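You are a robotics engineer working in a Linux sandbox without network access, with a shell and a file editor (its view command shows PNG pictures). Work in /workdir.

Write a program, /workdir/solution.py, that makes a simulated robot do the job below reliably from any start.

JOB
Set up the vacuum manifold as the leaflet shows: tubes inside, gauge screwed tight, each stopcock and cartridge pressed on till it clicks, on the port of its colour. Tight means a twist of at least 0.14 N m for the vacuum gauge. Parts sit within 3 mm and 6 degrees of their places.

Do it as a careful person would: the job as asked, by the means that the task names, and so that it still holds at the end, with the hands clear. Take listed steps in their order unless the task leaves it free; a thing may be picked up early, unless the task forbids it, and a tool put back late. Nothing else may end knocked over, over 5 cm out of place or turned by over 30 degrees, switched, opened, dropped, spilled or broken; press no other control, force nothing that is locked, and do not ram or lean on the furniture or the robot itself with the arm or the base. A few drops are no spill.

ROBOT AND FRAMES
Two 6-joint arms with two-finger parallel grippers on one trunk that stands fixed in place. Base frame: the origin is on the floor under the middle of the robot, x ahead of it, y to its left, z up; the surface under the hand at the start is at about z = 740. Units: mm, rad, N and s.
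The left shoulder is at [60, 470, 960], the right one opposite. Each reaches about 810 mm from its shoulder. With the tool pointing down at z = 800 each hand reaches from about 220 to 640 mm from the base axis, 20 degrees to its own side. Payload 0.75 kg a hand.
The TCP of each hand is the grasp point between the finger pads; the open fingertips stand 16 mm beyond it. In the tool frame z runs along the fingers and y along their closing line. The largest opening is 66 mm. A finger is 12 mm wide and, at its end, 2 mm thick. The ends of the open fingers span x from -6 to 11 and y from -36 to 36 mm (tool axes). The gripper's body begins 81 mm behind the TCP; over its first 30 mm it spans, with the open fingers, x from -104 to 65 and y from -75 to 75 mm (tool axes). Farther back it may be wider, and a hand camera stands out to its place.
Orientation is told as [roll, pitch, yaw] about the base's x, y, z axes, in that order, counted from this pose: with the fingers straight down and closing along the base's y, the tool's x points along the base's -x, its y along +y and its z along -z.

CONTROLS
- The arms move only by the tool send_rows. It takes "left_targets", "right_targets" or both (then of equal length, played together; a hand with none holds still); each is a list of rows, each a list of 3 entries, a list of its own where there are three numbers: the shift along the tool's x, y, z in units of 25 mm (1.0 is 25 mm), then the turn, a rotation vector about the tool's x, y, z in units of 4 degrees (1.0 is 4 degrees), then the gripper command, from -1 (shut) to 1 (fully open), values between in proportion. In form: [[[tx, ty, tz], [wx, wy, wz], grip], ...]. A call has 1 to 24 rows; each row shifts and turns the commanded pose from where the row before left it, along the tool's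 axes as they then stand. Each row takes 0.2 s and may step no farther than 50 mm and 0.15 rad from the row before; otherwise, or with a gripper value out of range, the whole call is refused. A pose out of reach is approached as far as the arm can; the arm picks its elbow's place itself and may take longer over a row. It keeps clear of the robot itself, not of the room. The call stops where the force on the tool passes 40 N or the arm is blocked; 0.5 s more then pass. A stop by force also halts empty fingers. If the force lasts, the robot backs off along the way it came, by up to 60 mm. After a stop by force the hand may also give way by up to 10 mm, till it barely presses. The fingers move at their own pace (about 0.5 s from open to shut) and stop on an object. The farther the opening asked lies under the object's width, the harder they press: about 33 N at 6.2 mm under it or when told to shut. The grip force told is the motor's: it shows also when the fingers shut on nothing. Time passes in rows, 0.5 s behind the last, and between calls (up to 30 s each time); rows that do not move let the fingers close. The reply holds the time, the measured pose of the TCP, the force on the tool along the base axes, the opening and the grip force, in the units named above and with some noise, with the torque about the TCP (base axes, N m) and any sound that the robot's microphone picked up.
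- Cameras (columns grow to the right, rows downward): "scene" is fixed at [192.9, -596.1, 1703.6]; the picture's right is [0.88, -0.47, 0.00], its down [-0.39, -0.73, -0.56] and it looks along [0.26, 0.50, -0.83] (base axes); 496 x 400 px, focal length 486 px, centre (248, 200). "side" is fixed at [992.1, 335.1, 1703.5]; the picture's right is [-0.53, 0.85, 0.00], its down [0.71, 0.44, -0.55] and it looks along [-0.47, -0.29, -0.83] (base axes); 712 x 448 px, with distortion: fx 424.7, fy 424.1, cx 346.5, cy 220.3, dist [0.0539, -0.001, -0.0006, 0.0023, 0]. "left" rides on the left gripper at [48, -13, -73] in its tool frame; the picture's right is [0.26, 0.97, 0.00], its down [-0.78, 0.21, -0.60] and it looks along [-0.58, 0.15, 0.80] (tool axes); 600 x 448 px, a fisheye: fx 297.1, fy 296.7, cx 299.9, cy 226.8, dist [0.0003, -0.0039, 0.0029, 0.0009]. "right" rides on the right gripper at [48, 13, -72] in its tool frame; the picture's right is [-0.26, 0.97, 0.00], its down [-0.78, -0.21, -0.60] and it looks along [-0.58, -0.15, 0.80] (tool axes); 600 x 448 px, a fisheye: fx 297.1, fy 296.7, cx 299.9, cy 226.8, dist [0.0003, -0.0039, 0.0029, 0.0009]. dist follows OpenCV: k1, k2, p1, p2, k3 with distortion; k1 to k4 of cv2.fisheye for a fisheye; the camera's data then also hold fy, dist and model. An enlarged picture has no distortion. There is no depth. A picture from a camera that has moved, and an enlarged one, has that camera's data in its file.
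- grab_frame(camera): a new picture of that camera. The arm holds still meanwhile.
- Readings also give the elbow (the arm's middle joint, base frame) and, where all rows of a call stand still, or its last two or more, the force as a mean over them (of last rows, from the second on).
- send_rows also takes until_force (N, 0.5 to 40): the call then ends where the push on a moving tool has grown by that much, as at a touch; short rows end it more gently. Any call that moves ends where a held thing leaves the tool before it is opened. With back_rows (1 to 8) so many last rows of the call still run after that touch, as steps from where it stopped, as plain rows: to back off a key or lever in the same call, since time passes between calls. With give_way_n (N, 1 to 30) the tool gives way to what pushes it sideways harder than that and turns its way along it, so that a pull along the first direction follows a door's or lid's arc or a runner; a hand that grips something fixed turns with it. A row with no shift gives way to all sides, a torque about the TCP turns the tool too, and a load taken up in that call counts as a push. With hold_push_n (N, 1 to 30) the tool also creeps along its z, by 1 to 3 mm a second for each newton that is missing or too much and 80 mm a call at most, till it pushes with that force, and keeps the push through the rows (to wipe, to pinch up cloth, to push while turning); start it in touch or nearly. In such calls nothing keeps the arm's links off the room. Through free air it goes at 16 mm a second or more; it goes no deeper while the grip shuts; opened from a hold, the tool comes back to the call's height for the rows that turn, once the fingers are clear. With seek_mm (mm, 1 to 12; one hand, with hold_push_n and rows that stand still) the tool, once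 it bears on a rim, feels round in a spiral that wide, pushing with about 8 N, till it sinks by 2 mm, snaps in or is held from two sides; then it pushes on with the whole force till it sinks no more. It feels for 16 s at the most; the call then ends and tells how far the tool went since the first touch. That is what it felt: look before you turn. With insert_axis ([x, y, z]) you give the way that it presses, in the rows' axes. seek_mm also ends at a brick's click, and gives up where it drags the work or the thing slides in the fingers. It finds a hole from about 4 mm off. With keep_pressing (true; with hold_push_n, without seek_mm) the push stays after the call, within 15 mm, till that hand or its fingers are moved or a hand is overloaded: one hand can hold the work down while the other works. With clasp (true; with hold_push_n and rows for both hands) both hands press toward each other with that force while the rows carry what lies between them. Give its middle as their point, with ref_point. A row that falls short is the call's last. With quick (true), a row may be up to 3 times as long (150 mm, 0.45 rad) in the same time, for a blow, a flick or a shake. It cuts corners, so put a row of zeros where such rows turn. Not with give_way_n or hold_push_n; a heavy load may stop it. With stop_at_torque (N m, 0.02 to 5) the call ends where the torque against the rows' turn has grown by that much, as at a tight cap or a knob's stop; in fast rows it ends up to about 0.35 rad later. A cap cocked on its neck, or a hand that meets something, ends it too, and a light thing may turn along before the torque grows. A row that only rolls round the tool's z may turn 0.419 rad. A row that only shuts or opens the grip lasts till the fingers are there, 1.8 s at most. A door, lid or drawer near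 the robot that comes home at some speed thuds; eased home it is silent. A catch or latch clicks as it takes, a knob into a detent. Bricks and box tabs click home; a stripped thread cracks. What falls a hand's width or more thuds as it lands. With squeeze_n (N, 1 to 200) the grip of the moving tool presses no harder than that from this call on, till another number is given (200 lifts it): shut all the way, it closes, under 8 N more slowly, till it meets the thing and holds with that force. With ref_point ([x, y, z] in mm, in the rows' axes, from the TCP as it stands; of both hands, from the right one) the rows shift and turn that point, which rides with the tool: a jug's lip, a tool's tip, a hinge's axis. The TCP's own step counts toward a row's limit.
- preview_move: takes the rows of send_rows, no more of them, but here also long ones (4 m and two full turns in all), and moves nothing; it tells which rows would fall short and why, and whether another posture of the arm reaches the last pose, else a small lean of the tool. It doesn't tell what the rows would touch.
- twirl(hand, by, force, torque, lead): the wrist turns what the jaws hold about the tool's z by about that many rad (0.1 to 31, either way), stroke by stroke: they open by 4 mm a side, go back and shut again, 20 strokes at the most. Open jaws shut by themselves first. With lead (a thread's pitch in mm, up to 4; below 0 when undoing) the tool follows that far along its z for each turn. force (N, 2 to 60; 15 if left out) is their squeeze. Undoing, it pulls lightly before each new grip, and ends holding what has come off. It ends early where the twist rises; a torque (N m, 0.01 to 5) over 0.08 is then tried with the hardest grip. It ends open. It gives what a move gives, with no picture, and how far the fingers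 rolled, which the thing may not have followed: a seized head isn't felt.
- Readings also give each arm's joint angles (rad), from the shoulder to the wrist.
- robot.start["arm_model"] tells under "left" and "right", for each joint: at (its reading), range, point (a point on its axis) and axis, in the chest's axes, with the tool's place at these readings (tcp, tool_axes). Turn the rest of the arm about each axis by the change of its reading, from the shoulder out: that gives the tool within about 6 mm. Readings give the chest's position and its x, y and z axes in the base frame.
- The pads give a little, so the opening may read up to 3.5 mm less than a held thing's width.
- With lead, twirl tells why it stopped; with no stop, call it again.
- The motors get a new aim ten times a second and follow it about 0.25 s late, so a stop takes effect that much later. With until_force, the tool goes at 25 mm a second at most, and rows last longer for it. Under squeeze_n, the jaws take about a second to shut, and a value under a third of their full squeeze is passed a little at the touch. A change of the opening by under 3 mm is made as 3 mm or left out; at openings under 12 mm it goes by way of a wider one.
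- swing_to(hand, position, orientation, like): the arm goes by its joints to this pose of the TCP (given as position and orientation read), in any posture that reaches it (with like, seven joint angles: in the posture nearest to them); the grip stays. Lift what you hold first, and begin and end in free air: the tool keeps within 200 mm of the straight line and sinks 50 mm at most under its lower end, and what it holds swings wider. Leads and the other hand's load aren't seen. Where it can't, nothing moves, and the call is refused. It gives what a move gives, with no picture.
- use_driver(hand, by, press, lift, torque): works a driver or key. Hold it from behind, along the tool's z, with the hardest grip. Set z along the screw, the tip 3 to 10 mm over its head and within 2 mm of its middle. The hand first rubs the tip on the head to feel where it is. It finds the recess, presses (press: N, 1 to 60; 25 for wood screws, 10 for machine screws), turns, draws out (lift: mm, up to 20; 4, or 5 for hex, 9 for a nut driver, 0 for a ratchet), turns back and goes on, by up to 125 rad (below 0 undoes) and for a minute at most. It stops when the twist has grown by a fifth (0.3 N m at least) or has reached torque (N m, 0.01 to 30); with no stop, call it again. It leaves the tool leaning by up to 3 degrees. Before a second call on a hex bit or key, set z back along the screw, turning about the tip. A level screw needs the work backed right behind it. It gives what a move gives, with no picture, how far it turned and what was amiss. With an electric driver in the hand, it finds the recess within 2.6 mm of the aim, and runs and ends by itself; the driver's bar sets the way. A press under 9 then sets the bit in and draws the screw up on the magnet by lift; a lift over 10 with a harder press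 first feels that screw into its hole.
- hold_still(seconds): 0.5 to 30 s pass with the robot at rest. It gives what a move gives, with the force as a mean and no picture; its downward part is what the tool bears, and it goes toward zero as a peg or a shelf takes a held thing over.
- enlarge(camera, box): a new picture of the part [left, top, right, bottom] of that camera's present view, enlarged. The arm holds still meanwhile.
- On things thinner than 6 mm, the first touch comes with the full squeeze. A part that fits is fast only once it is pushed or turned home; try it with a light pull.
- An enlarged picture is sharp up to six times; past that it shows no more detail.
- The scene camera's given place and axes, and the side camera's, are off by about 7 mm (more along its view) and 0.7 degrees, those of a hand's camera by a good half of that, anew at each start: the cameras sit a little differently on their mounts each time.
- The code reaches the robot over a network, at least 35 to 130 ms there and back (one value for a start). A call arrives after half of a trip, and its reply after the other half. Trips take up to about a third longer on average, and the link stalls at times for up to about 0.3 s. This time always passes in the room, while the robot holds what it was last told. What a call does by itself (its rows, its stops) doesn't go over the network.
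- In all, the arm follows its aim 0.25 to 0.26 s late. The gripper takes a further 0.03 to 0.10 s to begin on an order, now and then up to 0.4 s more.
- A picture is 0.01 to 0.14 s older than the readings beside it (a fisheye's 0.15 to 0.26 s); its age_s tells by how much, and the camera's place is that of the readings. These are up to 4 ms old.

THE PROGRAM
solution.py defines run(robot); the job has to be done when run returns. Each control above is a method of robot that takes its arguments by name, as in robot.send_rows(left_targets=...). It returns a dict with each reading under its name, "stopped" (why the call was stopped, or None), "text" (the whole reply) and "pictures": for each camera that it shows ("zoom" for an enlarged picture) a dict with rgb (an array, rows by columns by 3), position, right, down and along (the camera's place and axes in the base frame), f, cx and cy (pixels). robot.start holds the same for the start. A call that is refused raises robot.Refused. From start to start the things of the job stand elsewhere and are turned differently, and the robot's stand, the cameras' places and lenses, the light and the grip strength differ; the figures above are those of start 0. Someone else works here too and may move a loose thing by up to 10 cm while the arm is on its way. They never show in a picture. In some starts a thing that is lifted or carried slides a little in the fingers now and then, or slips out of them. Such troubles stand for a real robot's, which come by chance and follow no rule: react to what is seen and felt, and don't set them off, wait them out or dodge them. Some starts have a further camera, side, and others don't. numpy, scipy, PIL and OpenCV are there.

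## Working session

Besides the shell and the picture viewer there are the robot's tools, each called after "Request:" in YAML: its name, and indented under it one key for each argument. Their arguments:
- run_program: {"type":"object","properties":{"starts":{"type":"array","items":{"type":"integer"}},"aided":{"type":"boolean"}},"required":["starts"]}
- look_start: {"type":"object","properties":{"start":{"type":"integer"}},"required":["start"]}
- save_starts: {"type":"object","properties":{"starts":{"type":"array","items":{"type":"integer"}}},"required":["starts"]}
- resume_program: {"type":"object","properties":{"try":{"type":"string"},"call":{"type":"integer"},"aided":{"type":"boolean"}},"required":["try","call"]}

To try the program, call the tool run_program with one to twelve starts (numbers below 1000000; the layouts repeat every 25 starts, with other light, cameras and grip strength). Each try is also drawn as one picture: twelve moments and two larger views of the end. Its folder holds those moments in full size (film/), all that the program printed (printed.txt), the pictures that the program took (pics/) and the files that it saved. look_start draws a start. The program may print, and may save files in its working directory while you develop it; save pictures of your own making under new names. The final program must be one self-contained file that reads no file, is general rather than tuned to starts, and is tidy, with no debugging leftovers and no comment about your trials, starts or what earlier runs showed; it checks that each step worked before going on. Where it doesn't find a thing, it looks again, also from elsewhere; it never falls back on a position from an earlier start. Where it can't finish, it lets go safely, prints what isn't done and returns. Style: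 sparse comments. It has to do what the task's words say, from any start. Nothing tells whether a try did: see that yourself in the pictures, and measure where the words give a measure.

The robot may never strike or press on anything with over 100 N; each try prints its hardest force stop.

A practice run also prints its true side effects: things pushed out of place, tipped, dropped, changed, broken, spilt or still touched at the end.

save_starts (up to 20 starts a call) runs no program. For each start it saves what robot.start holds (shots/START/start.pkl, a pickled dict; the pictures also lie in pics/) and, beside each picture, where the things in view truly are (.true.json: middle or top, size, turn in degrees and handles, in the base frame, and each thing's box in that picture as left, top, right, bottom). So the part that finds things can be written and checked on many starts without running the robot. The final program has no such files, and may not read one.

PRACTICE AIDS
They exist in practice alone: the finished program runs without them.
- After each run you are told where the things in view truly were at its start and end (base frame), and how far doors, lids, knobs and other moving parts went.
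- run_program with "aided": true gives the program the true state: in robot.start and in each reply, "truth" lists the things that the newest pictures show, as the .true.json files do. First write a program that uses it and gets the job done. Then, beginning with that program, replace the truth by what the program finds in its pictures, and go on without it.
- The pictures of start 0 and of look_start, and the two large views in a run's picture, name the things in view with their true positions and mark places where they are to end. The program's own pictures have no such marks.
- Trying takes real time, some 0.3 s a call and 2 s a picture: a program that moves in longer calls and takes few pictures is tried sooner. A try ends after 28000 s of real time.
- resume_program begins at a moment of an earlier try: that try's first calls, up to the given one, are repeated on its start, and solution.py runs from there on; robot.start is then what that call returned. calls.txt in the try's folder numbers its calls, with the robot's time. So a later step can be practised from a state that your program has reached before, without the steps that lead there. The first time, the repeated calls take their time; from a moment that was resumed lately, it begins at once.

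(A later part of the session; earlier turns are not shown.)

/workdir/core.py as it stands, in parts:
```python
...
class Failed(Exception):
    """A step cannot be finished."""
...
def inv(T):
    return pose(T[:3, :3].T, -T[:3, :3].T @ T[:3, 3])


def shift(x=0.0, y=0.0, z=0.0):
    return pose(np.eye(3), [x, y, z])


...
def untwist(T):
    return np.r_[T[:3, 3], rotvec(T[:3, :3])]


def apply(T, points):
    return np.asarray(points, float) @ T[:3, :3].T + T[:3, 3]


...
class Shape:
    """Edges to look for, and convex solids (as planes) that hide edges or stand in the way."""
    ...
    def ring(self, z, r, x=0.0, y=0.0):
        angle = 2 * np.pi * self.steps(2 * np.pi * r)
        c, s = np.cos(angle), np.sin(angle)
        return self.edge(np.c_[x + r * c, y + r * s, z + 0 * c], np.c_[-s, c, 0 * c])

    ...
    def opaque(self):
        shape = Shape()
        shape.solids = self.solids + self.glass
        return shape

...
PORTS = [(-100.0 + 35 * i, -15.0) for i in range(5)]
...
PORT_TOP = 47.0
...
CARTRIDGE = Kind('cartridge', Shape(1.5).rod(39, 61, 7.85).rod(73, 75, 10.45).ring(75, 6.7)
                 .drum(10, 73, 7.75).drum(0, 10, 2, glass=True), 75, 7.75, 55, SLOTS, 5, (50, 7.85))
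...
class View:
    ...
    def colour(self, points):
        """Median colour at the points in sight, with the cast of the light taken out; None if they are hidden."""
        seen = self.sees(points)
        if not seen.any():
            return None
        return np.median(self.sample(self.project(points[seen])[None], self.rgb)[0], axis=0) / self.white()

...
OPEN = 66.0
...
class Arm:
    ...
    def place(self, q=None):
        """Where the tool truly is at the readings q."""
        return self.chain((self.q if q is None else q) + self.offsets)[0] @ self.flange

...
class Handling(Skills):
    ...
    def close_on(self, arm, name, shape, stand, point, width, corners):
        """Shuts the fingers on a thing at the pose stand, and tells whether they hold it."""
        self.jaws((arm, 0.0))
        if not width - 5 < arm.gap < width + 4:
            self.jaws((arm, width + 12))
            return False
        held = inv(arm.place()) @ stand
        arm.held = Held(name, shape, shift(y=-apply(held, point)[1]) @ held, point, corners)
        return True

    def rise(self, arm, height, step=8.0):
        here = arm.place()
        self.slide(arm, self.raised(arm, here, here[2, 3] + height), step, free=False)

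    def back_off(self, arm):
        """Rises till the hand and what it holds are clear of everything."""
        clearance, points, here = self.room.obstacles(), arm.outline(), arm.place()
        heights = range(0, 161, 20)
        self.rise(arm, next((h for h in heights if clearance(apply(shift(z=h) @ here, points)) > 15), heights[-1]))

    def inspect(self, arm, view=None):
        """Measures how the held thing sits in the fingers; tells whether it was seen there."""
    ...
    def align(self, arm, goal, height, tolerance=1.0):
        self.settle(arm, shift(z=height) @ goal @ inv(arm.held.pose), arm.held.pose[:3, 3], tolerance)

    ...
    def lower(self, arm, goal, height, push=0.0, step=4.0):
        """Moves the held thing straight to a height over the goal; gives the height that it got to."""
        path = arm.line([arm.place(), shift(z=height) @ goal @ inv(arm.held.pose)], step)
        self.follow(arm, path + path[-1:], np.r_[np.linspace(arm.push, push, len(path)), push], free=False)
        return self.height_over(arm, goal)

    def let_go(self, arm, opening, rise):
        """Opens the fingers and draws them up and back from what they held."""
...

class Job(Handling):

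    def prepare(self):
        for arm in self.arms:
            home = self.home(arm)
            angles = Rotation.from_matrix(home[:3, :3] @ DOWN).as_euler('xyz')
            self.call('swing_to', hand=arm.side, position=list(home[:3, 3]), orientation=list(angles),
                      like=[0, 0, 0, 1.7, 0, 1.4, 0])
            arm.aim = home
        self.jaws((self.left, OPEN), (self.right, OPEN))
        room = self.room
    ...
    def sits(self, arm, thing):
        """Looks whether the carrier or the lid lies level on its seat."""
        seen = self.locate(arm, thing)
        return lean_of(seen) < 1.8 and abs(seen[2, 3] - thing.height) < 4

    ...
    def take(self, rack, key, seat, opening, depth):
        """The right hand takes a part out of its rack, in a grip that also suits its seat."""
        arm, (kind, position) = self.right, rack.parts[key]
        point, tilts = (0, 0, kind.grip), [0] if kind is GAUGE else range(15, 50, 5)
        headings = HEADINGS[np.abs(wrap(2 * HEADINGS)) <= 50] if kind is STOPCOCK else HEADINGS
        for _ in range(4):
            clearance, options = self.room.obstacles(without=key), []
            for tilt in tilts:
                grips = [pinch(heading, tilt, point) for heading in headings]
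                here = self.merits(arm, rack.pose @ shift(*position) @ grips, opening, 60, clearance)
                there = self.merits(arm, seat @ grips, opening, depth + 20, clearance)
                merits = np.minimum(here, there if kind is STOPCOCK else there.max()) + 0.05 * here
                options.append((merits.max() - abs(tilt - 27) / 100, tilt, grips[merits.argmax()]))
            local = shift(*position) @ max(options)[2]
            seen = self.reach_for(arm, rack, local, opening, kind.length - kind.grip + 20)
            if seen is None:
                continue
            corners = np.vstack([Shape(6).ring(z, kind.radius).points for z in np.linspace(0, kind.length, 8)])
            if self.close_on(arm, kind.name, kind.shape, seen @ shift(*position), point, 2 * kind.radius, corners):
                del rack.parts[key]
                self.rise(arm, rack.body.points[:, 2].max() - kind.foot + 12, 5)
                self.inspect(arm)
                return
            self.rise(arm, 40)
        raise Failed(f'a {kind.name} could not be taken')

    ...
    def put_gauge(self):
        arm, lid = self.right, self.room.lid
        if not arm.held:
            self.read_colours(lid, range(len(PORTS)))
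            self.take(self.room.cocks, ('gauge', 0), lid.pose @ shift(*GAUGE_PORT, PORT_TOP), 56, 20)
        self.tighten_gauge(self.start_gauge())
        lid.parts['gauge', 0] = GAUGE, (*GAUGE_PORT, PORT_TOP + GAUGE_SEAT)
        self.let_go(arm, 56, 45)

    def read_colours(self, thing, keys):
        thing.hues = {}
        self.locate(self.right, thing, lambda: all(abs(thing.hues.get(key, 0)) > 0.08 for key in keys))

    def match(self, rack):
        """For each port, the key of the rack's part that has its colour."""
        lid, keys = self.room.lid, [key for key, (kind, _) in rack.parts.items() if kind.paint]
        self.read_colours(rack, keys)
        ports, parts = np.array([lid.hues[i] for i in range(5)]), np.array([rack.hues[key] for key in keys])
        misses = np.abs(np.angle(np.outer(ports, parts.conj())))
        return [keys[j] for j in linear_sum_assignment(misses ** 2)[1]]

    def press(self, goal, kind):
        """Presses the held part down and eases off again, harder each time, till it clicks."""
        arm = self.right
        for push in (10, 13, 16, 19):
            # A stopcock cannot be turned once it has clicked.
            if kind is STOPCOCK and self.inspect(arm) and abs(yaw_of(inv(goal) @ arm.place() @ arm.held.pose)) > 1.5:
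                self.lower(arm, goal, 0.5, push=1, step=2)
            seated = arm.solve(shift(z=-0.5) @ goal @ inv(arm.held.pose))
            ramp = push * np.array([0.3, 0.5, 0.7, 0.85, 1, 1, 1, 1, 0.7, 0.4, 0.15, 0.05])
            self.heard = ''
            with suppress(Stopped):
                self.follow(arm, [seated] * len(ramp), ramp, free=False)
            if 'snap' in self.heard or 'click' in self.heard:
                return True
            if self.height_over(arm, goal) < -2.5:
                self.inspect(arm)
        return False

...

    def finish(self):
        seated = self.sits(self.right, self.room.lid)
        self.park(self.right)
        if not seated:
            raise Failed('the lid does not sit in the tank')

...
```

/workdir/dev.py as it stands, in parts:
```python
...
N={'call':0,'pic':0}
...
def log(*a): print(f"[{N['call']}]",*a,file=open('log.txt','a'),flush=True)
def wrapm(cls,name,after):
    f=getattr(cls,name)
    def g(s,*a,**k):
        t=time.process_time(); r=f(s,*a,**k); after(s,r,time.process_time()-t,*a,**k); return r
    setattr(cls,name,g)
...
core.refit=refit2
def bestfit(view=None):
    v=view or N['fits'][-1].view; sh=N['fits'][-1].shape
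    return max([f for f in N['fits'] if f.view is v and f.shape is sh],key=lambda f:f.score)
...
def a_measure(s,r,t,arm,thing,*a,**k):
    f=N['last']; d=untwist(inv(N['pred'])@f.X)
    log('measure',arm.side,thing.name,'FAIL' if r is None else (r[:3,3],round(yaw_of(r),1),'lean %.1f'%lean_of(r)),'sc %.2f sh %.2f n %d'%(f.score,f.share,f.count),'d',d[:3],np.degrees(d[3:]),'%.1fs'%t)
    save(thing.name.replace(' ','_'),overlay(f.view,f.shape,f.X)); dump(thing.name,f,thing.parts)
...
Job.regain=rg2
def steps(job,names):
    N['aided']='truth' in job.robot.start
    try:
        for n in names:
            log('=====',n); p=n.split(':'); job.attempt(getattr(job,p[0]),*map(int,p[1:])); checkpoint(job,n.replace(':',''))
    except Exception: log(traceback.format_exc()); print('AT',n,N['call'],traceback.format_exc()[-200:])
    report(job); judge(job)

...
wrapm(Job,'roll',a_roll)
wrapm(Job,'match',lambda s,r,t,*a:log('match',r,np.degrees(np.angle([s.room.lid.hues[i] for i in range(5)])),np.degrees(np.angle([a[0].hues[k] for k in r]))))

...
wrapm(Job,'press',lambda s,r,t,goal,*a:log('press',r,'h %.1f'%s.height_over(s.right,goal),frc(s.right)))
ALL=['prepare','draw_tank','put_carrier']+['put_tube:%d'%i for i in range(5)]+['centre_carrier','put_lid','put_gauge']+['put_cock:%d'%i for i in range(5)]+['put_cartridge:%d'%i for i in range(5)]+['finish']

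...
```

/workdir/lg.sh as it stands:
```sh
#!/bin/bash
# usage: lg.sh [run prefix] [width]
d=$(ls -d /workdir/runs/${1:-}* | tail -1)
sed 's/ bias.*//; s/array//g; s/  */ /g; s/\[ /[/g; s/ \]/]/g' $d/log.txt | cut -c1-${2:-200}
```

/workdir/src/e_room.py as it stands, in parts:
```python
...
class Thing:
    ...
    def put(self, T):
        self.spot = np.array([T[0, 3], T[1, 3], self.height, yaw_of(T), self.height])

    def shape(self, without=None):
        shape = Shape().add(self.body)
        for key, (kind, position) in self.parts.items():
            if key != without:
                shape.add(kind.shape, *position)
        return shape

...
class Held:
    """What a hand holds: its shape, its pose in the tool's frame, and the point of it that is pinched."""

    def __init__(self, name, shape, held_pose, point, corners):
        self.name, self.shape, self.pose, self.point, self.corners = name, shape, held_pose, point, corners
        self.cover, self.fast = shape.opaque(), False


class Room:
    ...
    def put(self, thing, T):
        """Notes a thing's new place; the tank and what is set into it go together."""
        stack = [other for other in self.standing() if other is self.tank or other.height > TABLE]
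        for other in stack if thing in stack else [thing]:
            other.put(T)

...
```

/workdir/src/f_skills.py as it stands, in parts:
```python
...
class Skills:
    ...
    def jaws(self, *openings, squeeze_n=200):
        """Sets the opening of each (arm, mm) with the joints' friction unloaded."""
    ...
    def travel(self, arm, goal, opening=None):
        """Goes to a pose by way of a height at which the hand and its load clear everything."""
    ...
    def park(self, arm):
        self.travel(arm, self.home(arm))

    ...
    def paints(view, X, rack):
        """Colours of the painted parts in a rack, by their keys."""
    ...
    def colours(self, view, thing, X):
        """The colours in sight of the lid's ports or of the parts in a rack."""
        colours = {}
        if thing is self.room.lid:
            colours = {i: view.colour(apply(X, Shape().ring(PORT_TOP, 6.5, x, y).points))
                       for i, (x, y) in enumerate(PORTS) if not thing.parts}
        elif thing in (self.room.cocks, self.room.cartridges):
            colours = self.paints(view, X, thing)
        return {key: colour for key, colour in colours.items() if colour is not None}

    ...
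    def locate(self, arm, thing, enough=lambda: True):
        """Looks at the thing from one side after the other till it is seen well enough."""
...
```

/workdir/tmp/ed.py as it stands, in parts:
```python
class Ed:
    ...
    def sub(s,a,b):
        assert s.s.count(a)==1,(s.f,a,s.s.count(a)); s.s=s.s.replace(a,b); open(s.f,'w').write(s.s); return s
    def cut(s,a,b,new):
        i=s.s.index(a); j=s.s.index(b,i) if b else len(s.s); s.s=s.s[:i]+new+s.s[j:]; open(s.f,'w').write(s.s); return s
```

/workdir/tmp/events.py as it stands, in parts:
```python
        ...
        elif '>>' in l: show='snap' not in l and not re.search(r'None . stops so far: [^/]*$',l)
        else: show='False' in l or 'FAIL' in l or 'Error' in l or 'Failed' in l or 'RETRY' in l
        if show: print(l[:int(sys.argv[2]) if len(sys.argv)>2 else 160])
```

```bash
cd /workdir && PYTHONPATH=tmp python3 - <<'EOF'
from ed import Ed
e=Ed('src/e_room.py')
e.sub('''    """What a hand holds: its shape, its pose in the tool's frame, and the point of it that is pinched."""

    def __init__(self, name, shape, held_pose, point, corners):
        self.name, self.shape, self.pose, self.point, self.corners = name, shape, held_pose, point, corners
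        self.cover, self.fast = shape.opaque(), False
''','''    """What a hand holds: its shape, where it stood, its pose in the tool's frame, and the point that is pinched."""

    def __init__(self, name, shape, origin, held_pose, point, corners):
        self.name, self.shape, self.pose, self.point, self.corners = name, shape, held_pose, point, corners
        self.origin, self.cover, self.fast = origin, shape.opaque(), False
''')
e=Ed('src/g_handling.py')
e.sub("Held(name, shape, shift(","Held(name, shape, stand, shift(")
e.s+='''
    def put_back(self, arm):
        """Sets the held thing down where it came from."""
        origin = arm.held.origin
        self.travel(arm, shift(z=40) @ origin @ inv(arm.held.pose))
        self.inspect(arm)
        self.align(arm, origin, 32)
        with suppress(Stopped):
            self.lower(arm, origin, 0, push=1.5)
        self.let_go(arm, min(arm.gap + 16, OPEN), 60)
'''
e.s=e.s.replace("free=False)\n\n\n\n    def put_back","free=False)\n\n    def put_back").replace("free=False)\n\n\n    def put_back","free=False)\n\n    def put_back")+"\n\n"
open(e.f,'w').write(e.s)
e=Ed('src/f_skills.py')
e.sub("""        if thing is self.room.lid:
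            colours = {i: view.colour(apply(X, Shape().ring(PORT_TOP, 6.5, x, y).points))
                       for i, (x, y) in enumerate(PORTS) if not thing.parts}
        elif thing in (self.room.cocks, self.room.cartridges):
            colours = self.paints(view, X, thing)
""","""        if thing is self.room.lid and not thing.parts:
            colours = {i: view.colour(apply(X, Shape().ring(PORT_TOP, 6.5, x, y).points)) for i, (x, y) in enumerate(PORTS)}
""")
e.sub("""        colours = {}
        if thing is self.room.lid and""","""        colours = self.paints(view, X, thing)
        if thing is self.room.lid and""")
e=Ed('src/h_job.py')
e.sub("""            self.read_colours(lid, range(len(PORTS)))
""","""            lid.order = self.read_colours(lid, range(len(PORTS)))
""")
e.cut("    def read_colours(self","    def press(self",'''    def read_colours(self, thing, keys):
        """The hues, as complex numbers, of these ports or parts of the thing."""
        thing.hues = {}
        self.locate(self.right, thing, lambda: all(abs(thing.hues.get(key, 0)) > 0.08 for key in keys))
        return np.array([thing.hues[key] for key in keys])

    def match(self, rack):
        """For each port, the key of the rack's part that has its colour."""
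        keys = [key for key, (kind, _) in rack.parts.items() if kind.paint]
        misses = np.abs(np.angle(np.outer(self.port_hues, self.read_colours(rack, keys).conj())))
        return [keys[j] for j in linear_sum_assignment(misses ** 2)[1]]

''')
e.sub("lid.order = self.read_colours","self.port_hues = self.read_colours")
e.sub("class Job(Handling):\n","class Job(Handling):\n    port_hues = None\n")
e.sub("""        arm, (kind, position) = self.right, rack.parts[key]
""","""        if key not in rack.parts:
            raise Failed(f'a {key[0]} is lost')
        arm, (kind, position) = self.right, rack.parts[key]
""")
e.cut("    def finish(self)","",'''    def check(self):
        """Looks whether the lid still lies on the tank and each port bears the cartridge of its colour."""
        lid = self.room.lid
        hues = self.read_colours(lid, [(CARTRIDGE.name, i) for i in range(len(PORTS))])
        if np.abs(np.angle(hues / self.port_hues)).max() > 0.4 or not self.sits(self.right, lid):
            raise Failed('the manifold does not look as it should')
        self.park(self.right)

    def regain(self):
        """Brings both hands into free air after a mishap."""
        for arm in self.arms:
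            if arm.held and (arm.held.fast or arm.gap < 4):
                for thing in self.room.things:
                    if thing.carried:
                        thing.carried = False
                        thing.put(arm.place() @ arm.held.pose)
                self.let_go(arm, min(arm.gap + 20, OPEN), 20)
            elif not arm.held and arm.grip == 0:
                self.jaws((arm, min(arm.gap + 20, OPEN)))
        for arm in self.arms:
            self.back_off(arm)

    def attempt(self, step, *arguments):
        """Does a step, and takes it up again after a mishap."""
        for _ in range(2):
            try:
                return step(*arguments)
            except Failed as failure:
                print('Trying again:', failure)
                with suppress(Stopped):
                    self.regain()
        return step(*arguments)

    def give_up(self):
        with suppress(Failed):
            self.regain()
        for arm in self.arms:
            with suppress(Failed):
                if arm.held:
                    self.put_back(arm)
                self.park(arm)

    def steps(self):
        def each(name, step):
            return [(f'{name} {i + 1}', step, i) for i in range(len(PORTS))]

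        return [('finding the things', self.prepare), ('drawing the tank near', self.draw_tank),
                ('tube carrier', self.put_carrier), *each('tube', self.put_tube),
                ('centring the carrier', self.centre_carrier), ('lid', self.put_lid), ('gauge', self.put_gauge),
                *each('stopcock', self.put_cock), *each('cartridge', self.put_cartridge), ('last check', self.check)]


def run(robot):
    job = Job(robot)
    steps = job.steps()
    for i, (_, step, *arguments) in enumerate(steps):
        try:
            job.attempt(step, *arguments)
        except Exception as failure:
            print(f'Stopped: {failure}. Not done:', ', '.join(name for name, *_ in steps[i:]))
            job.give_up()
            return
    print('The manifold is set up.')
''')
e=Ed('dev.py')
e.sub("+['finish']","+['check']")
e.sub("np.angle([s.room.lid.hues[i] for i in range(5)])","np.angle(s.port_hues)")
e.sub("print('AT',n,N['call'],traceback.format_exc()[-200:])","print('AT',n,N['call'],traceback.format_exc()[-200:]); job.give_up()")
e.sub("def steps(job,names):","wrapm(Job,'read_colours',lambda s,r,t,*a:log('colours',np.degrees(np.angle(r)),np.abs(r)*100))\ndef steps(job,names):")
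e.sub("f=N['last']; d=untwist(inv(N['pred'])@f.X)","f=N['slot']; d=untwist(inv(N['pred'])@f.X)")
e.sub("def bestfit(","""_bs=core.best_slot
def bs2(view,shape,fit,pitch):
    f=_bs(view,shape,fit,pitch); N['slot']=f
    if f is not fit: log('SLOT switch %.2f -> %.2f'%(fit.score,f.score))
    return f
core.best_slot=bs2
def bestfit(""")
EOF
./build.sh; sed -i "s/or 'RETRY' in l/or 'RETRY' in l or 'SLOT' in l/" tmp/events.py; grep -n "def put_back" -B4 core.py | head; rm -rf runs/026*/pics runs/027*/pics runs/029*/pics
```

```text
1184-        self.jaws((arm, opening))
1185-        back = here @ shift(z=-rise / 2)
1186-        self.follow(arm, arm.line([here, back, self.raised(arm, back, here[2, 3] + rise)], 6), free=False)
1187-
1188:    def put_back(self, arm):
```

Request:
run_program:
  starts: [28,34,35,36,37,50,51,52,53,54]
  aided: true

```text
start 28: the program ran to its end; ended at 266 s after 134 calls; force stops 0; side effects: none; picture: runs/030_start28/film.png
truly, at the start (base frame, mm): manifold tank middle [525.0, 33.0, 793.0], turned -71.0 degrees; tube carrier middle [401.0, 353.0, 786.0], turned -109.0 degrees; manifold lid middle [626.0, 368.0, 763.0], turned -92.0 degrees; collection tube middle [674.0, -257.0, 787.0], turned -95.0 degrees; collection tube middle [670.0, -297.0, 787.0], turned -95.0 degrees; collection tube middle [666.0, -337.0, 787.0], turned -95.0 degrees; collection tube middle [663.0, -376.0, 787.0], turned -95.0 degrees; collection tube middle [659.0, -416.0, 787.0], turned -95.0 degrees; red stopcock middle [341.0, -257.0, 764.0], turned -58.0 degrees; red cartridge middle [567.0, -380.0, 782.0], turned -89.0 degrees; yellow stopcock middle [383.0, -325.0, 764.0], turned -58.0 degrees; yellow cartridge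 middle [566.0, -260.0, 782.0], turned -89.0 degrees; green stopcock middle [299.0, -189.0, 764.0], turned -58.0 degrees; green cartridge middle [568.0, -420.0, 782.0], turned -89.0 degrees; blue stopcock middle [320.0, -223.0, 764.0], turned -58.0 degrees; blue cartridge middle [567.0, -340.0, 782.0], turned -89.0 degrees
truly, at the end (base frame, mm): manifold tank middle [525.0, 33.0, 793.0], turned -71.0 degrees; tube carrier middle [401.0, 353.0, 786.0], turned -109.0 degrees; manifold lid middle [626.0, 368.0, 763.0], turned -92.0 degrees; collection tube middle [674.0, -257.0, 787.0], turned -95.0 degrees; collection tube middle [670.0, -297.0, 787.0], turned -95.0 degrees; collection tube middle [666.0, -337.0, 787.0], turned -95.0 degrees; collection tube middle [663.0, -376.0, 787.0], turned -95.0 degrees; collection tube middle [659.0, -416.0, 787.0], turned -95.0 degrees; red stopcock middle [341.0, -257.0, 764.0], turned -58.0 degrees; red cartridge middle [567.0, -380.0, 782.0], turned -89.0 degrees; yellow stopcock middle [383.0, -325.0, 764.0], turned -58.0 degrees; yellow cartridge middle [566.0, -260.0, 782.0], turned -89.0 degrees; green stopcock middle [299.0, -189.0, 764.0], turned -58.0 degrees; green cartridge middle [568.0, -420.0, 782.0], turned -89.0 degrees; blue stopcock middle [320.0, -223.0, 764.0], turned -58.0 degrees; blue cartridge middle [567.0, -340.0, 782.0], turned -89.0 degrees
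Trying again: the stopcock rack is not found
Trying again: the stopcock rack is not found
AT prepare 122 .py", line 1629, in attempt
    return step(*arguments)
  File "/workdir/core.py", line 1235, in prepare
    raise Failed(f'the {thing.name} is not found')
core.Failed: the stopcock rack is not found

JUDGE ('BAD', 18, ['tube carrier', 'manifold lid', 'vacuum gauge unseen', 'red stopcock', 'red cartridge']) worst 532.4 mm 38 deg yaws [13.0, 13.0, 13.0, 13.0] calls 134

start 34: the program ran to its end; ended at 1230 s after 600 calls; force stops 0; side effects: none; picture: runs/030_start34/film.png
truly, at the start (base frame, mm): manifold tank middle [497.0, 49.0, 793.0], turned -71.0 degrees; tube carrier middle [441.0, 332.0, 786.0], turned -88.0 degrees; manifold lid middle [621.0, 379.0, 763.0], turned -88.0 degrees; collection tube middle [682.0, -249.0, 787.0], turned -78.0 degrees; collection tube middle [690.0, -288.0, 787.0], turned -78.0 degrees; collection tube middle [699.0, -327.0, 787.0], turned -78.0 degrees; collection tube middle [707.0, -366.0, 787.0], turned -78.0 degrees; collection tube middle [716.0, -405.0, 787.0], turned -78.0 degrees; red stopcock middle [371.0, -274.0, 764.0], turned -69.0 degrees; red cartridge middle [593.0, -343.0, 782.0], turned -98.0 degrees; yellow stopcock middle [400.0, -348.0, 764.0], turned -69.0 degrees; yellow cartridge middle [609.0, -224.0, 782.0], turned -98.0 degrees; green stopcock middle [342.0, -199.0, 764.0], turned -69.0 degrees; green cartridge middle [588.0, -383.0, 782.0], turned -98.0 degrees; blue stopcock middle [357.0, -236.0, 764.0], turned -69.0 degrees; blue cartridge middle [598.0, -303.0, 782.0], turned -98.0 degrees
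truly, at the end (base frame, mm): manifold tank middle [336.0, 30.0, 793.0], turned -69.0 degrees; tube carrier middle [337.0, 29.0, 794.0], turned -69.0 degrees; manifold lid middle [338.0, 29.0, 855.0], turned -69.0 degrees; collection tube middle [288.0, 117.0, 794.0], turned 4.0 degrees; red stopcock middle [288.0, 116.0, 887.0], turned -70.0 degrees; red cartridge middle [288.0, 117.0, 933.0], turned -109.0 degrees; yellow stopcock middle [301.0, 83.0, 887.0], turned -71.0 degrees; yellow cartridge middle [300.0, 85.0, 933.0], turned -98.0 degrees; green stopcock middle [313.0, 50.0, 887.0], turned -70.0 degrees; green cartridge middle [313.0, 52.0, 933.0], turned -59.0 degrees; blue stopcock middle [326.0, 18.0, 887.0], turned -70.0 degrees; blue cartridge middle [326.0, 18.0, 933.0], turned -59.0 degrees; purple stopcock middle [338.0, -15.0, 887.0], turned -70.0 degrees; purple cartridge middle [339.0, -14.0, 933.0], turned -49.0 degrees; vacuum gauge middle [359.0, -69.0, 891.0], turned 125.0 degrees; valve holder middle [382.0, -303.0, 748.0], turned -69.0 degrees
JUDGE OK worst 3.0 mm 3 deg yaws [-1.0, -2.0, -1.0, -1.0, -1.0] calls 600

start 35: the program ran to its end; ended at 578 s after 300 calls; force stops 0; side effects: none; picture: runs/030_start35/film.png
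truly, at the start (base frame, mm): manifold tank middle [538.0, 40.0, 793.0], turned -101.0 degrees; tube carrier middle [420.0, 361.0, 786.0], turned -109.0 degrees; manifold lid middle [621.0, 363.0, 763.0], turned -88.0 degrees; collection tube middle [651.0, -233.0, 787.0], turned -74.0 degrees; collection tube middle [662.0, -272.0, 787.0], turned -74.0 degrees; collection tube middle [673.0, -310.0, 787.0], turned -74.0 degrees; collection tube middle [684.0, -349.0, 787.0], turned -74.0 degrees; collection tube middle [694.0, -387.0, 787.0], turned -74.0 degrees; red stopcock middle [383.0, -255.0, 764.0], turned -87.0 degrees; red cartridge middle [581.0, -321.0, 782.0], turned -91.0 degrees; yellow stopcock middle [387.0, -335.0, 764.0], turned -87.0 degrees; yellow cartridge middle [584.0, -201.0, 782.0], turned -91.0 degrees; green stopcock middle [379.0, -176.0, 764.0], turned -87.0 degrees; green cartridge middle [580.0, -361.0, 782.0], turned -91.0 degrees; blue stopcock middle [381.0, -216.0, 764.0], turned -87.0 degrees; blue cartridge middle [582.0, -281.0, 782.0], turned -91.0 degrees
truly, at the end (base frame, mm): manifold tank middle [308.0, 9.0, 793.0], turned -90.0 degrees; tube carrier middle [308.0, 8.0, 794.0], turned -91.0 degrees; manifold lid middle [309.0, 8.0, 855.0], turned -90.0 degrees; collection tube middle [294.0, 73.0, 794.0], turned 30.0 degrees; collection tube middle [294.0, 108.0, 794.0], turned 20.0 degrees; red stopcock middle [382.0, -256.0, 764.0], turned -88.0 degrees; red cartridge middle [581.0, -321.0, 782.0], turned -91.0 degrees; yellow stopcock middle [386.0, -336.0, 764.0], turned -88.0 degrees; yellow cartridge middle [584.0, -201.0, 782.0], turned -91.0 degrees; green stopcock middle [379.0, -176.0, 764.0], turned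 -88.0 degrees; green cartridge middle [580.0, -361.0, 782.0], turned -91.0 degrees; blue stopcock middle [380.0, -216.0, 764.0], turned -88.0 degrees; blue cartridge middle [582.0, -281.0, 782.0], turned -91.0 degrees; purple stopcock middle [384.0, -296.0, 764.0], turned -88.0 degrees; purple cartridge middle [583.0, -241.0, 782.0], turned -91.0 degrees; vacuum gauge middle [388.0, -391.0, 768.0], turned -88.0 degrees
Trying again: the gauge has slipped out of the fingers
AT put_gauge 289 s(s,rows,**k)
    ~~^^^^^^^^^^^^
  File "/workdir/core.py", line 837, in send
    raise Lost(f'the {arm.held.name} has slipped out of the fingers')
core.Lost: the gauge has slipped out of the fingers

JUDGE ('BAD', 12, ['2 tubes seen', 'vacuum gauge', 'red stopcock', 'red cartridge', 'yellow stopcock']) worst 539.3 mm 2 deg yaws [2.0, 2.0, 2.0, 2.0, 2.0] calls 300

start 36: the program ran to its end; ended at 1170 s after 573 calls; force stops 0; side effects: none; picture: runs/030_start36/film.png
truly, at the start (base frame, mm): manifold tank middle [458.0, 19.0, 793.0], turned -92.0 degrees; tube carrier middle [450.0, 383.0, 786.0], turned -117.0 degrees; manifold lid middle [635.0, 360.0, 763.0], turned -90.0 degrees; collection tube middle [626.0, -219.0, 787.0], turned -87.0 degrees; collection tube middle [627.0, -259.0, 787.0], turned -87.0 degrees; collection tube middle [629.0, -299.0, 787.0], turned -87.0 degrees; collection tube middle [631.0, -339.0, 787.0], turned -87.0 degrees; collection tube middle [633.0, -379.0, 787.0], turned -87.0 degrees; red stopcock middle [419.0, -236.0, 764.0], turned -89.0 degrees; red cartridge middle [559.0, -293.0, 782.0], turned -87.0 degrees; yellow stopcock middle [420.0, -316.0, 764.0], turned -89.0 degrees; yellow cartridge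 middle [554.0, -173.0, 782.0], turned -87.0 degrees; green stopcock middle [418.0, -156.0, 764.0], turned -89.0 degrees; green cartridge middle [561.0, -333.0, 782.0], turned -87.0 degrees; blue stopcock middle [419.0, -196.0, 764.0], turned -89.0 degrees; blue cartridge middle [557.0, -253.0, 782.0], turned -87.0 degrees
truly, at the end (base frame, mm): manifold tank middle [309.0, 9.0, 793.0], turned -90.0 degrees; tube carrier middle [308.0, 8.0, 794.0], turned -90.0 degrees; manifold lid middle [308.0, 8.0, 855.0], turned -90.0 degrees; collection tube middle [294.0, 109.0, 794.0], turned 19.0 degrees; red stopcock middle [293.0, 107.0, 887.0], turned -91.0 degrees; red cartridge middle [293.0, 108.0, 933.0], turned -110.0 degrees; yellow stopcock middle [293.0, 72.0, 887.0], turned -91.0 degrees; yellow cartridge middle [293.0, 73.0, 933.0], turned -100.0 degrees; green stopcock middle [293.0, 37.0, 887.0], turned -90.0 degrees; green cartridge middle [293.0, 38.0, 933.0], turned -59.0 degrees; blue stopcock middle [293.0, 2.0, 887.0], turned -90.0 degrees; blue cartridge middle [293.0, 3.0, 933.0], turned -70.0 degrees; purple stopcock middle [293.0, -33.0, 887.0], turned -91.0 degrees; purple cartridge middle [293.0, -31.0, 933.0], turned -41.0 degrees; vacuum gauge middle [293.0, -92.0, 891.0], turned 109.0 degrees; valve holder middle [417.0, -267.0, 748.0], turned -90.0 degrees
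JUDGE OK worst 2.1 mm 1 deg yaws [-1.0, -1.0, 0.0, 0.0, -1.0] calls 573

start 37: the program ran to its end; ended at 1159 s after 574 calls; force stops 0; side effects: none; picture: runs/030_start37/film.png
truly, at the start (base frame, mm): manifold tank middle [479.0, 62.0, 793.0], turned -100.0 degrees; tube carrier middle [445.0, 390.0, 786.0], turned -69.0 degrees; manifold lid middle [630.0, 371.0, 763.0], turned -91.0 degrees; collection tube middle [661.0, -169.0, 787.0], turned -88.0 degrees; collection tube middle [662.0, -209.0, 787.0], turned -88.0 degrees; collection tube middle [664.0, -249.0, 787.0], turned -88.0 degrees; collection tube middle [666.0, -289.0, 787.0], turned -88.0 degrees; collection tube middle [667.0, -329.0, 787.0], turned -88.0 degrees; red stopcock middle [393.0, -216.0, 764.0], turned -86.0 degrees; red cartridge middle [556.0, -273.0, 782.0], turned -98.0 degrees; yellow stopcock middle [399.0, -296.0, 764.0], turned -86.0 degrees; yellow cartridge middle [572.0, -154.0, 782.0], turned -98.0 degrees; green stopcock middle [388.0, -136.0, 764.0], turned -86.0 degrees; green cartridge middle [551.0, -312.0, 782.0], turned -98.0 degrees; blue stopcock middle [390.0, -176.0, 764.0], turned -86.0 degrees; blue cartridge middle [562.0, -233.0, 782.0], turned -98.0 degrees
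truly, at the end (base frame, mm): manifold tank middle [324.0, 42.0, 793.0], turned -74.0 degrees; tube carrier middle [324.0, 42.0, 794.0], turned -74.0 degrees; manifold lid middle [324.0, 43.0, 855.0], turned -74.0 degrees; collection tube middle [282.0, 134.0, 794.0], turned -14.0 degrees; red stopcock middle [283.0, 133.0, 887.0], turned -74.0 degrees; red cartridge middle [283.0, 135.0, 933.0], turned -67.0 degrees; yellow stopcock middle [293.0, 99.0, 887.0], turned -76.0 degrees; yellow cartridge middle [292.0, 101.0, 933.0], turned -114.0 degrees; green stopcock middle [302.0, 66.0, 887.0], turned -75.0 degrees; green cartridge middle [303.0, 67.0, 933.0], turned -52.0 degrees; blue stopcock middle [312.0, 32.0, 887.0], turned -75.0 degrees; blue cartridge middle [311.0, 34.0, 933.0], turned -75.0 degrees; purple stopcock middle [321.0, -2.0, 887.0], turned -75.0 degrees; purple cartridge middle [321.0, 0.0, 933.0], turned -45.0 degrees; vacuum gauge middle [337.0, -58.0, 891.0], turned 94.0 degrees; valve holder middle [394.0, -246.0, 748.0], turned -86.0 degrees
JUDGE OK worst 1.8 mm 2 deg yaws [0.0, -2.0, -1.0, -1.0, -1.0] calls 574

start 50: the program ran to its end; ended at 1248 s after 621 calls; force stops 0; side effects: none; picture: runs/030_start50/film.png
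truly, at the start (base frame, mm): manifold tank middle [463.0, 67.0, 793.0], turned -68.0 degrees; tube carrier middle [404.0, 356.0, 786.0], turned -118.0 degrees; manifold lid middle [621.0, 362.0, 763.0], turned -88.0 degrees; collection tube middle [682.0, -258.0, 787.0], turned -104.0 degrees; collection tube middle [672.0, -297.0, 787.0], turned -104.0 degrees; collection tube middle [663.0, -336.0, 787.0], turned -104.0 degrees; collection tube middle [653.0, -375.0, 787.0], turned -104.0 degrees; collection tube middle [643.0, -414.0, 787.0], turned -104.0 degrees; red stopcock middle [357.0, -212.0, 764.0], turned -98.0 degrees; red cartridge middle [558.0, -243.0, 782.0], turned -89.0 degrees; yellow stopcock middle [346.0, -292.0, 764.0], turned -98.0 degrees; yellow cartridge middle [556.0, -123.0, 782.0], turned -89.0 degrees; green stopcock middle [368.0, -133.0, 764.0], turned -98.0 degrees; green cartridge middle [558.0, -283.0, 782.0], turned -89.0 degrees; blue stopcock middle [362.0, -173.0, 764.0], turned -98.0 degrees; blue cartridge middle [557.0, -203.0, 782.0], turned -89.0 degrees
truly, at the end (base frame, mm): manifold tank middle [349.0, 61.0, 793.0], turned -65.0 degrees; tube carrier middle [350.0, 61.0, 794.0], turned -65.0 degrees; manifold lid middle [349.0, 60.0, 855.0], turned -65.0 degrees; collection tube middle [294.0, 145.0, 794.0], turned 26.0 degrees; red stopcock middle [293.0, 143.0, 887.0], turned -65.0 degrees; red cartridge middle [293.0, 144.0, 933.0], turned -115.0 degrees; yellow stopcock middle [308.0, 111.0, 887.0], turned -66.0 degrees; yellow cartridge middle [308.0, 112.0, 933.0], turned -115.0 degrees; green stopcock middle [323.0, 79.0, 887.0], turned -65.0 degrees; green cartridge middle [323.0, 81.0, 933.0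], turned -66.0 degrees; blue stopcock middle [338.0, 48.0, 887.0], turned -65.0 degrees; blue cartridge middle [337.0, 49.0, 933.0], turned -25.0 degrees; purple stopcock middle [353.0, 16.0, 887.0], turned -65.0 degrees; purple cartridge middle [353.0, 18.0, 933.0], turned -44.0 degrees; vacuum gauge middle [378.0, -37.0, 891.0], turned 81.0 degrees; valve holder middle [349.0, -242.0, 748.0], turned -97.0 degrees
JUDGE OK worst 1.6 mm 2 deg yaws [0.0, -1.0, 0.0, 0.0, 0.0] calls 621

start 51: the program ran to its end; ended at 1179 s after 568 calls; force stops 0; side effects: none; picture: runs/030_start51/film.png
truly, at the start (base frame, mm): manifold tank middle [452.0, 61.0, 793.0], turned -76.0 degrees; tube carrier middle [382.0, 381.0, 786.0], turned -72.0 degrees; manifold lid middle [626.0, 384.0, 763.0], turned -88.0 degrees; collection tube middle [651.0, -254.0, 787.0], turned -80.0 degrees; collection tube middle [658.0, -294.0, 787.0], turned -80.0 degrees; collection tube middle [664.0, -333.0, 787.0], turned -80.0 degrees; collection tube middle [671.0, -372.0, 787.0], turned -80.0 degrees; collection tube middle [678.0, -412.0, 787.0], turned -80.0 degrees; red stopcock middle [339.0, -247.0, 764.0], turned -73.0 degrees; red cartridge middle [578.0, -275.0, 782.0], turned -86.0 degrees; yellow stopcock middle [363.0, -323.0, 764.0], turned -73.0 degrees; yellow cartridge middle [569.0, -155.0, 782.0], turned -86.0 degrees; green stopcock middle [315.0, -171.0, 764.0], turned -73.0 degrees; green cartridge middle [581.0, -315.0, 782.0], turned -86.0 degrees; blue stopcock middle [327.0, -209.0, 764.0], turned -73.0 degrees; blue cartridge middle [575.0, -235.0, 782.0], turned -86.0 degrees
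truly, at the end (base frame, mm): manifold tank middle [333.0, 22.0, 793.0], turned -75.0 degrees; tube carrier middle [333.0, 22.0, 794.0], turned -75.0 degrees; manifold lid middle [332.0, 23.0, 855.0], turned -75.0 degrees; collection tube middle [329.0, -20.0, 794.0], turned 15.0 degrees; collection tube middle [310.0, 47.0, 794.0], turned 31.0 degrees; collection tube middle [301.0, 80.0, 794.0], turned 5.0 degrees; collection tube middle [293.0, 114.0, 794.0], turned -3.0 degrees; red stopcock middle [292.0, 114.0, 887.0], turned -75.0 degrees; red cartridge middle [291.0, 116.0, 933.0], turned -115.0 degrees; yellow stopcock middle [301.0, 80.0, 887.0], turned -76.0 degrees; yellow cartridge middle [301.0, 82.0, 933.0], turned -104.0 degrees; green stopcock middle [310.0, 46.0, 887.0], turned -75.0 degrees; green cartridge middle [310.0, 48.0, 933.0], turned -64.0 degrees; blue stopcock middle [320.0, 13.0, 887.0], turned -75.0 degrees; blue cartridge middle [319.0, 14.0, 933.0], turned -65.0 degrees; purple stopcock middle [329.0, -21.0, 887.0], turned -75.0 degrees
JUDGE ('BAD', 2, ['vacuum gauge unseen', 'purple cartridge unseen']) worst 2.1 mm 1 deg yaws [0.0, -1.0, 0.0, 0.0, 0.0] calls 568

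start 52: the program ran to its end; ended at 615 s after 312 calls; force stops 0; side effects: none; picture: runs/030_start52/film.png
truly, at the start (base frame, mm): manifold tank middle [473.0, 26.0, 793.0], turned -81.0 degrees; tube carrier middle [389.0, 352.0, 786.0], turned -68.0 degrees; manifold lid middle [635.0, 360.0, 763.0], turned -90.0 degrees; collection tube middle [690.0, -227.0, 787.0], turned -101.0 degrees; collection tube middle [682.0, -266.0, 787.0], turned -101.0 degrees; collection tube middle [674.0, -306.0, 787.0], turned -101.0 degrees; collection tube middle [666.0, -345.0, 787.0], turned -101.0 degrees; collection tube middle [658.0, -384.0, 787.0], turned -101.0 degrees; red stopcock middle [396.0, -243.0, 764.0], turned -79.0 degrees; red cartridge middle [575.0, -374.0, 782.0], turned -85.0 degrees; yellow stopcock middle [411.0, -321.0, 764.0], turned -79.0 degrees; yellow cartridge middle [566.0, -255.0, 782.0], turned -85.0 degrees; green stopcock middle [381.0, -164.0, 764.0], turned -79.0 degrees; green cartridge middle [579.0, -414.0, 782.0], turned -85.0 degrees; blue stopcock middle [388.0, -204.0, 764.0], turned -79.0 degrees; blue cartridge middle [572.0, -334.0, 782.0], turned -85.0 degrees
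truly, at the end (base frame, mm): manifold tank middle [341.0, 24.0, 793.0], turned -74.0 degrees; tube carrier middle [341.0, 24.0, 794.0], turned -74.0 degrees; manifold lid middle [341.0, 25.0, 855.0], turned -74.0 degrees; collection tube middle [298.0, 115.0, 794.0], turned 37.0 degrees; red stopcock middle [396.0, -243.0, 764.0], turned -79.0 degrees; red cartridge middle [575.0, -374.0, 782.0], turned -85.0 degrees; yellow stopcock middle [411.0, -321.0, 764.0], turned -79.0 degrees; yellow cartridge middle [566.0, -255.0, 782.0], turned -85.0 degrees; green stopcock middle [381.0, -164.0, 764.0], turned -79.0 degrees; green cartridge middle [579.0, -414.0, 782.0], turned -85.0 degrees; blue stopcock middle [388.0, -204.0, 764.0], turned -79.0 degrees; blue cartridge middle [572.0, -334.0, 782.0], turned -85.0 degrees; purple stopcock middle [404.0, -282.0, 764.0], turned -79.0 degrees; purple cartridge middle [569.0, -294.0, 782.0], turned -85.0 degrees; vacuum gauge middle [435.0, -462.0, 761.0], turned 104.0 degrees; valve holder middle [402.0, -273.0, 748.0], turned -79.0 degrees
Trying again: the gauge has slipped out of the fingers
AT put_gauge 301 s(s,rows,**k)
    ~~^^^^^^^^^^^^
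  File "/workdir/core.py", line 837, in send
    raise Lost(f'the {arm.held.name} has slipped out of the fingers')
core.Lost: the gauge has slipped out of the fingers

JUDGE ('BAD', 12, ['1 tubes seen', 'vacuum gauge', 'red stopcock', 'red cartridge', 'yellow stopcock']) worst 582.4 mm 180 deg yaws [-5.0, -5.0, -5.0, -5.0, -5.0] calls 312

start 53: the program ran to its end; ended at 1233 s after 611 calls; force stops 0; side effects: none; picture: runs/030_start53/film.png
truly, at the start (base frame, mm): manifold tank middle [525.0, 33.0, 793.0], turned -71.0 degrees; tube carrier middle [401.0, 353.0, 786.0], turned -109.0 degrees; manifold lid middle [626.0, 368.0, 763.0], turned -92.0 degrees; collection tube middle [674.0, -257.0, 787.0], turned -95.0 degrees; collection tube middle [670.0, -297.0, 787.0], turned -95.0 degrees; collection tube middle [666.0, -337.0, 787.0], turned -95.0 degrees; collection tube middle [663.0, -376.0, 787.0], turned -95.0 degrees; collection tube middle [659.0, -416.0, 787.0], turned -95.0 degrees; red stopcock middle [341.0, -257.0, 764.0], turned -58.0 degrees; red cartridge middle [567.0, -380.0, 782.0], turned -89.0 degrees; yellow stopcock middle [383.0, -325.0, 764.0], turned -58.0 degrees; yellow cartridge middle [566.0, -260.0, 782.0], turned -89.0 degrees; green stopcock middle [299.0, -189.0, 764.0], turned -58.0 degrees; green cartridge middle [568.0, -420.0, 782.0], turned -89.0 degrees; blue stopcock middle [320.0, -223.0, 764.0], turned -58.0 degrees; blue cartridge middle [567.0, -340.0, 782.0], turned -89.0 degrees
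truly, at the end (base frame, mm): manifold tank middle [350.0, 17.0, 793.0], turned -71.0 degrees; tube carrier middle [349.0, 17.0, 794.0], turned -70.0 degrees; manifold lid middle [349.0, 17.0, 855.0], turned -71.0 degrees; collection tube middle [338.0, 8.0, 794.0], turned -91.0 degrees; collection tube middle [325.0, 41.0, 794.0], turned 9.0 degrees; collection tube middle [313.0, 73.0, 794.0], turned -98.0 degrees; collection tube middle [301.0, 105.0, 794.0], turned -10.0 degrees; red stopcock middle [302.0, 105.0, 887.0], turned -71.0 degrees; red cartridge middle [301.0, 107.0, 933.0], turned -111.0 degrees; yellow stopcock middle [313.0, 72.0, 887.0], turned -72.0 degrees; yellow cartridge middle [313.0, 74.0, 933.0], turned -3.0 degrees; green stopcock middle [325.0, 39.0, 887.0], turned -71.0 degrees; green cartridge middle [324.0, 41.0, 933.0], turned 2.0 degrees; blue stopcock middle [337.0, 6.0, 887.0], turned -71.0 degrees; blue cartridge middle [336.0, 8.0, 933.0], turned -59.0 degrees; purple stopcock middle [348.0, -27.0, 887.0], turned -73.0 degrees
Trying again: the manifold does not look as it should
Trying again: the manifold does not look as it should
AT check 599  in attempt
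    return step(*arguments)
  File "/workdir/core.py", line 1603, in check
    raise Failed('the manifold does not look as it should')
core.Failed: the manifold does not look as it should

JUDGE ('BAD', 3, ['4 tubes seen', 'vacuum gauge unseen', 'purple cartridge unseen']) worst 2.9 mm 2 deg yaws [0.0, -1.0, 0.0, 0.0, -2.0] calls 611

start 54: the program ran to its end; ended at 1197 s after 576 calls; force stops 0; side effects: none; picture: runs/030_start54/film.png
truly, at the start (base frame, mm): manifold tank middle [470.0, 56.0, 793.0], turned -76.0 degrees; tube carrier middle [424.0, 378.0, 786.0], turned -103.0 degrees; manifold lid middle [619.0, 350.0, 763.0], turned -88.0 degrees; collection tube middle [633.0, -251.0, 787.0], turned -88.0 degrees; collection tube middle [634.0, -291.0, 787.0], turned -88.0 degrees; collection tube middle [636.0, -331.0, 787.0], turned -88.0 degrees; collection tube middle [637.0, -371.0, 787.0], turned -88.0 degrees; collection tube middle [638.0, -411.0, 787.0], turned -88.0 degrees; red stopcock middle [347.0, -275.0, 764.0], turned -102.0 degrees; red cartridge middle [548.0, -361.0, 782.0], turned -89.0 degrees; yellow stopcock middle [330.0, -353.0, 764.0], turned -102.0 degrees; yellow cartridge middle [545.0, -241.0, 782.0], turned -89.0 degrees; green stopcock middle [364.0, -197.0, 764.0], turned -102.0 degrees; green cartridge middle [549.0, -401.0, 782.0], turned -89.0 degrees; blue stopcock middle [355.0, -236.0, 764.0], turned -102.0 degrees; blue cartridge middle [547.0, -321.0, 782.0], turned -89.0 degrees
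truly, at the end (base frame, mm): manifold tank middle [336.0, 22.0, 793.0], turned -75.0 degrees; tube carrier middle [337.0, 21.0, 794.0], turned -74.0 degrees; manifold lid middle [335.0, 21.0, 855.0], turned -75.0 degrees; collection tube middle [295.0, 114.0, 794.0], turned 4.0 degrees; red stopcock middle [295.0, 112.0, 887.0], turned -75.0 degrees; red cartridge middle [294.0, 113.0, 933.0], turned -115.0 degrees; yellow stopcock middle [304.0, 78.0, 887.0], turned -75.0 degrees; yellow cartridge middle [304.0, 79.0, 933.0], turned 4.0 degrees; green stopcock middle [313.0, 44.0, 887.0], turned -74.0 degrees; green cartridge middle [313.0, 46.0, 933.0], turned -64.0 degrees; blue stopcock middle [323.0, 10.0, 887.0], turned -74.0 degrees; blue cartridge middle [322.0, 11.0, 933.0], turned -74.0 degrees; purple stopcock middle [332.0, -23.0, 887.0], turned -75.0 degrees; purple cartridge middle [331.0, -21.0, 933.0], turned -14.0 degrees; vacuum gauge middle [347.0, -80.0, 891.0], turned 82.0 degrees; valve holder middle [339.0, -304.0, 748.0], turned -102.0 degrees
JUDGE OK worst 2.6 mm 1 deg yaws [0.0, 0.0, 1.0, 1.0, 0.0] calls 576
```

```bash
cd /workdir && for s in 35 52; do ./lg.sh 030_start$s 210 | sed -n '/===== put_gauge/,/Traceback/p' | grep -vE "TRUTH|checkpoint|travel|colours" | tail -n +2 | cut -c1-210 | head -22; echo; grep -o "('vacuum gauge', [^)]*)" runs/030_start$s/log.txt; done
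```

```text
[277] measure right lid (([311.3, 11. , 831.2]), -89.6, 'lean 0.2') sc 0.97 sh 0.88 n 597 d [0.2 0.5 -1.4] [-0.2 0. -0.3] 0.2s
[279] measure right stopcock rack (([389.1, -249.4, 739.6]), -86.2, 'lean 0.3') sc 0.92 sh 0.49 n 240 d [-0.3 -0. -0.1] [-0.2 0.3 0.1] 0.2s
[280] slide right [398.4 -386.3 817.3] miss [0.5 0. 0.2] 0.3 deg gap 56.0 str 355 q5 0.83
[281] slide right [398.4 -386.3 789.9] miss [-0.5 -0.2 -0.4] 0.3 deg gap 56.0 str 352 q5 0.74
[282] measure right stopcock rack (([389.2, -249.2, 739.4]), -86.2, 'lean 0.2') sc 0.94 sh 0.40 n 249 d [-0.5 0.1 -0.3] [-0.2 0.1 0.] 0.2s
[283] jaws [('right', 0.0, 38.2, 33.2, ([397.6, -386.6, 789.2]))]
[284] >> send_rows stopped in row 7 (right hand): the held thing left the tool; the commanded pose is now the measured one | stopped in row 7 (right hand): the held thing left the tool; the commanded pose is no
[284] RETRY Lost('the gauge has slipped out of the fingers')
[289] Traceback (most recent call last):

('vacuum gauge', [388.0, -391.0, 768.0], 0)
('vacuum gauge', [388.0, -391.0, 768.0], 0)
[285] measure right lid (([342.5, 21.9, 830.9]), -74.4, 'lean 0.2') sc 0.93 sh 0.95 n 599 d [-1. 1.8 -0.2] [-0.1 0.1 -0.2] 0.2s
[287] measure right stopcock rack (([392.5, -245.7, 739.5]), -79.7, 'lean 0.1') sc 0.92 sh 0.85 n 416 d [-0.3 -0.1 -0.2] [-0. 0.1 0.] 0.2s
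[288] slide right [417.1 -380.6 817.7] miss [1. 0. -1.] 0.2 deg gap 55.9 str 375 q5 0.79
[289] slide right [417.1 -380.6 790.3] miss [-1.3 -0.4 1.] 0.2 deg gap 55.9 str 372 q5 0.71
[290] measure right stopcock rack (([392.6, -245.4, 739.6]), -79.6, 'lean 0.3') sc 0.95 sh 0.59 n 355 d [-0.5 0. 0.] [-0.3 0.2 0.1] 0.2s
[291] slide right [417.6 -380.3 790.1] miss [-0.9 -0.8 -0.5] 0.4 deg gap 55.9 str 373 q5 0.71
[292] slide right [417.6 -380.3 790.1] miss [-0.2 -0. 0.7] 0.3 deg gap 55.9 str 373 q5 0.72
[293] jaws [('right', 0.0, 38.6, 30.5, ([417.9, -380. , 791.]))]
[294] slide right [417.9 -380. 812.] miss [-0.7 0. -0.9] 0.5 deg gap 38.6 str 376 q5 0.78
[295] inspect gauge True sc 0.96 sh 0.91 n 117 pinch [0.2 0. 12.4] tip d [-0.4 -0.1 -0.5] rot [0.1 -0.4 0.] lean 0.3 gap 38.6 0.1s
[295] took ('gauge', 0) 0.7s
[296] >> send_rows stopped in row 6 (right hand): the held thing left the tool; the commanded pose is now the measured one | stopped in row 6 (right hand): the held thing left the tool; the commanded pose is no
[296] RETRY Lost('the gauge has slipped out of the fingers')
[301] Traceback (most recent call last):

('vacuum gauge', [435.0, -462.0, 761.0], 180)
('vacuum gauge', [435.0, -462.0, 761.0], 180)
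```

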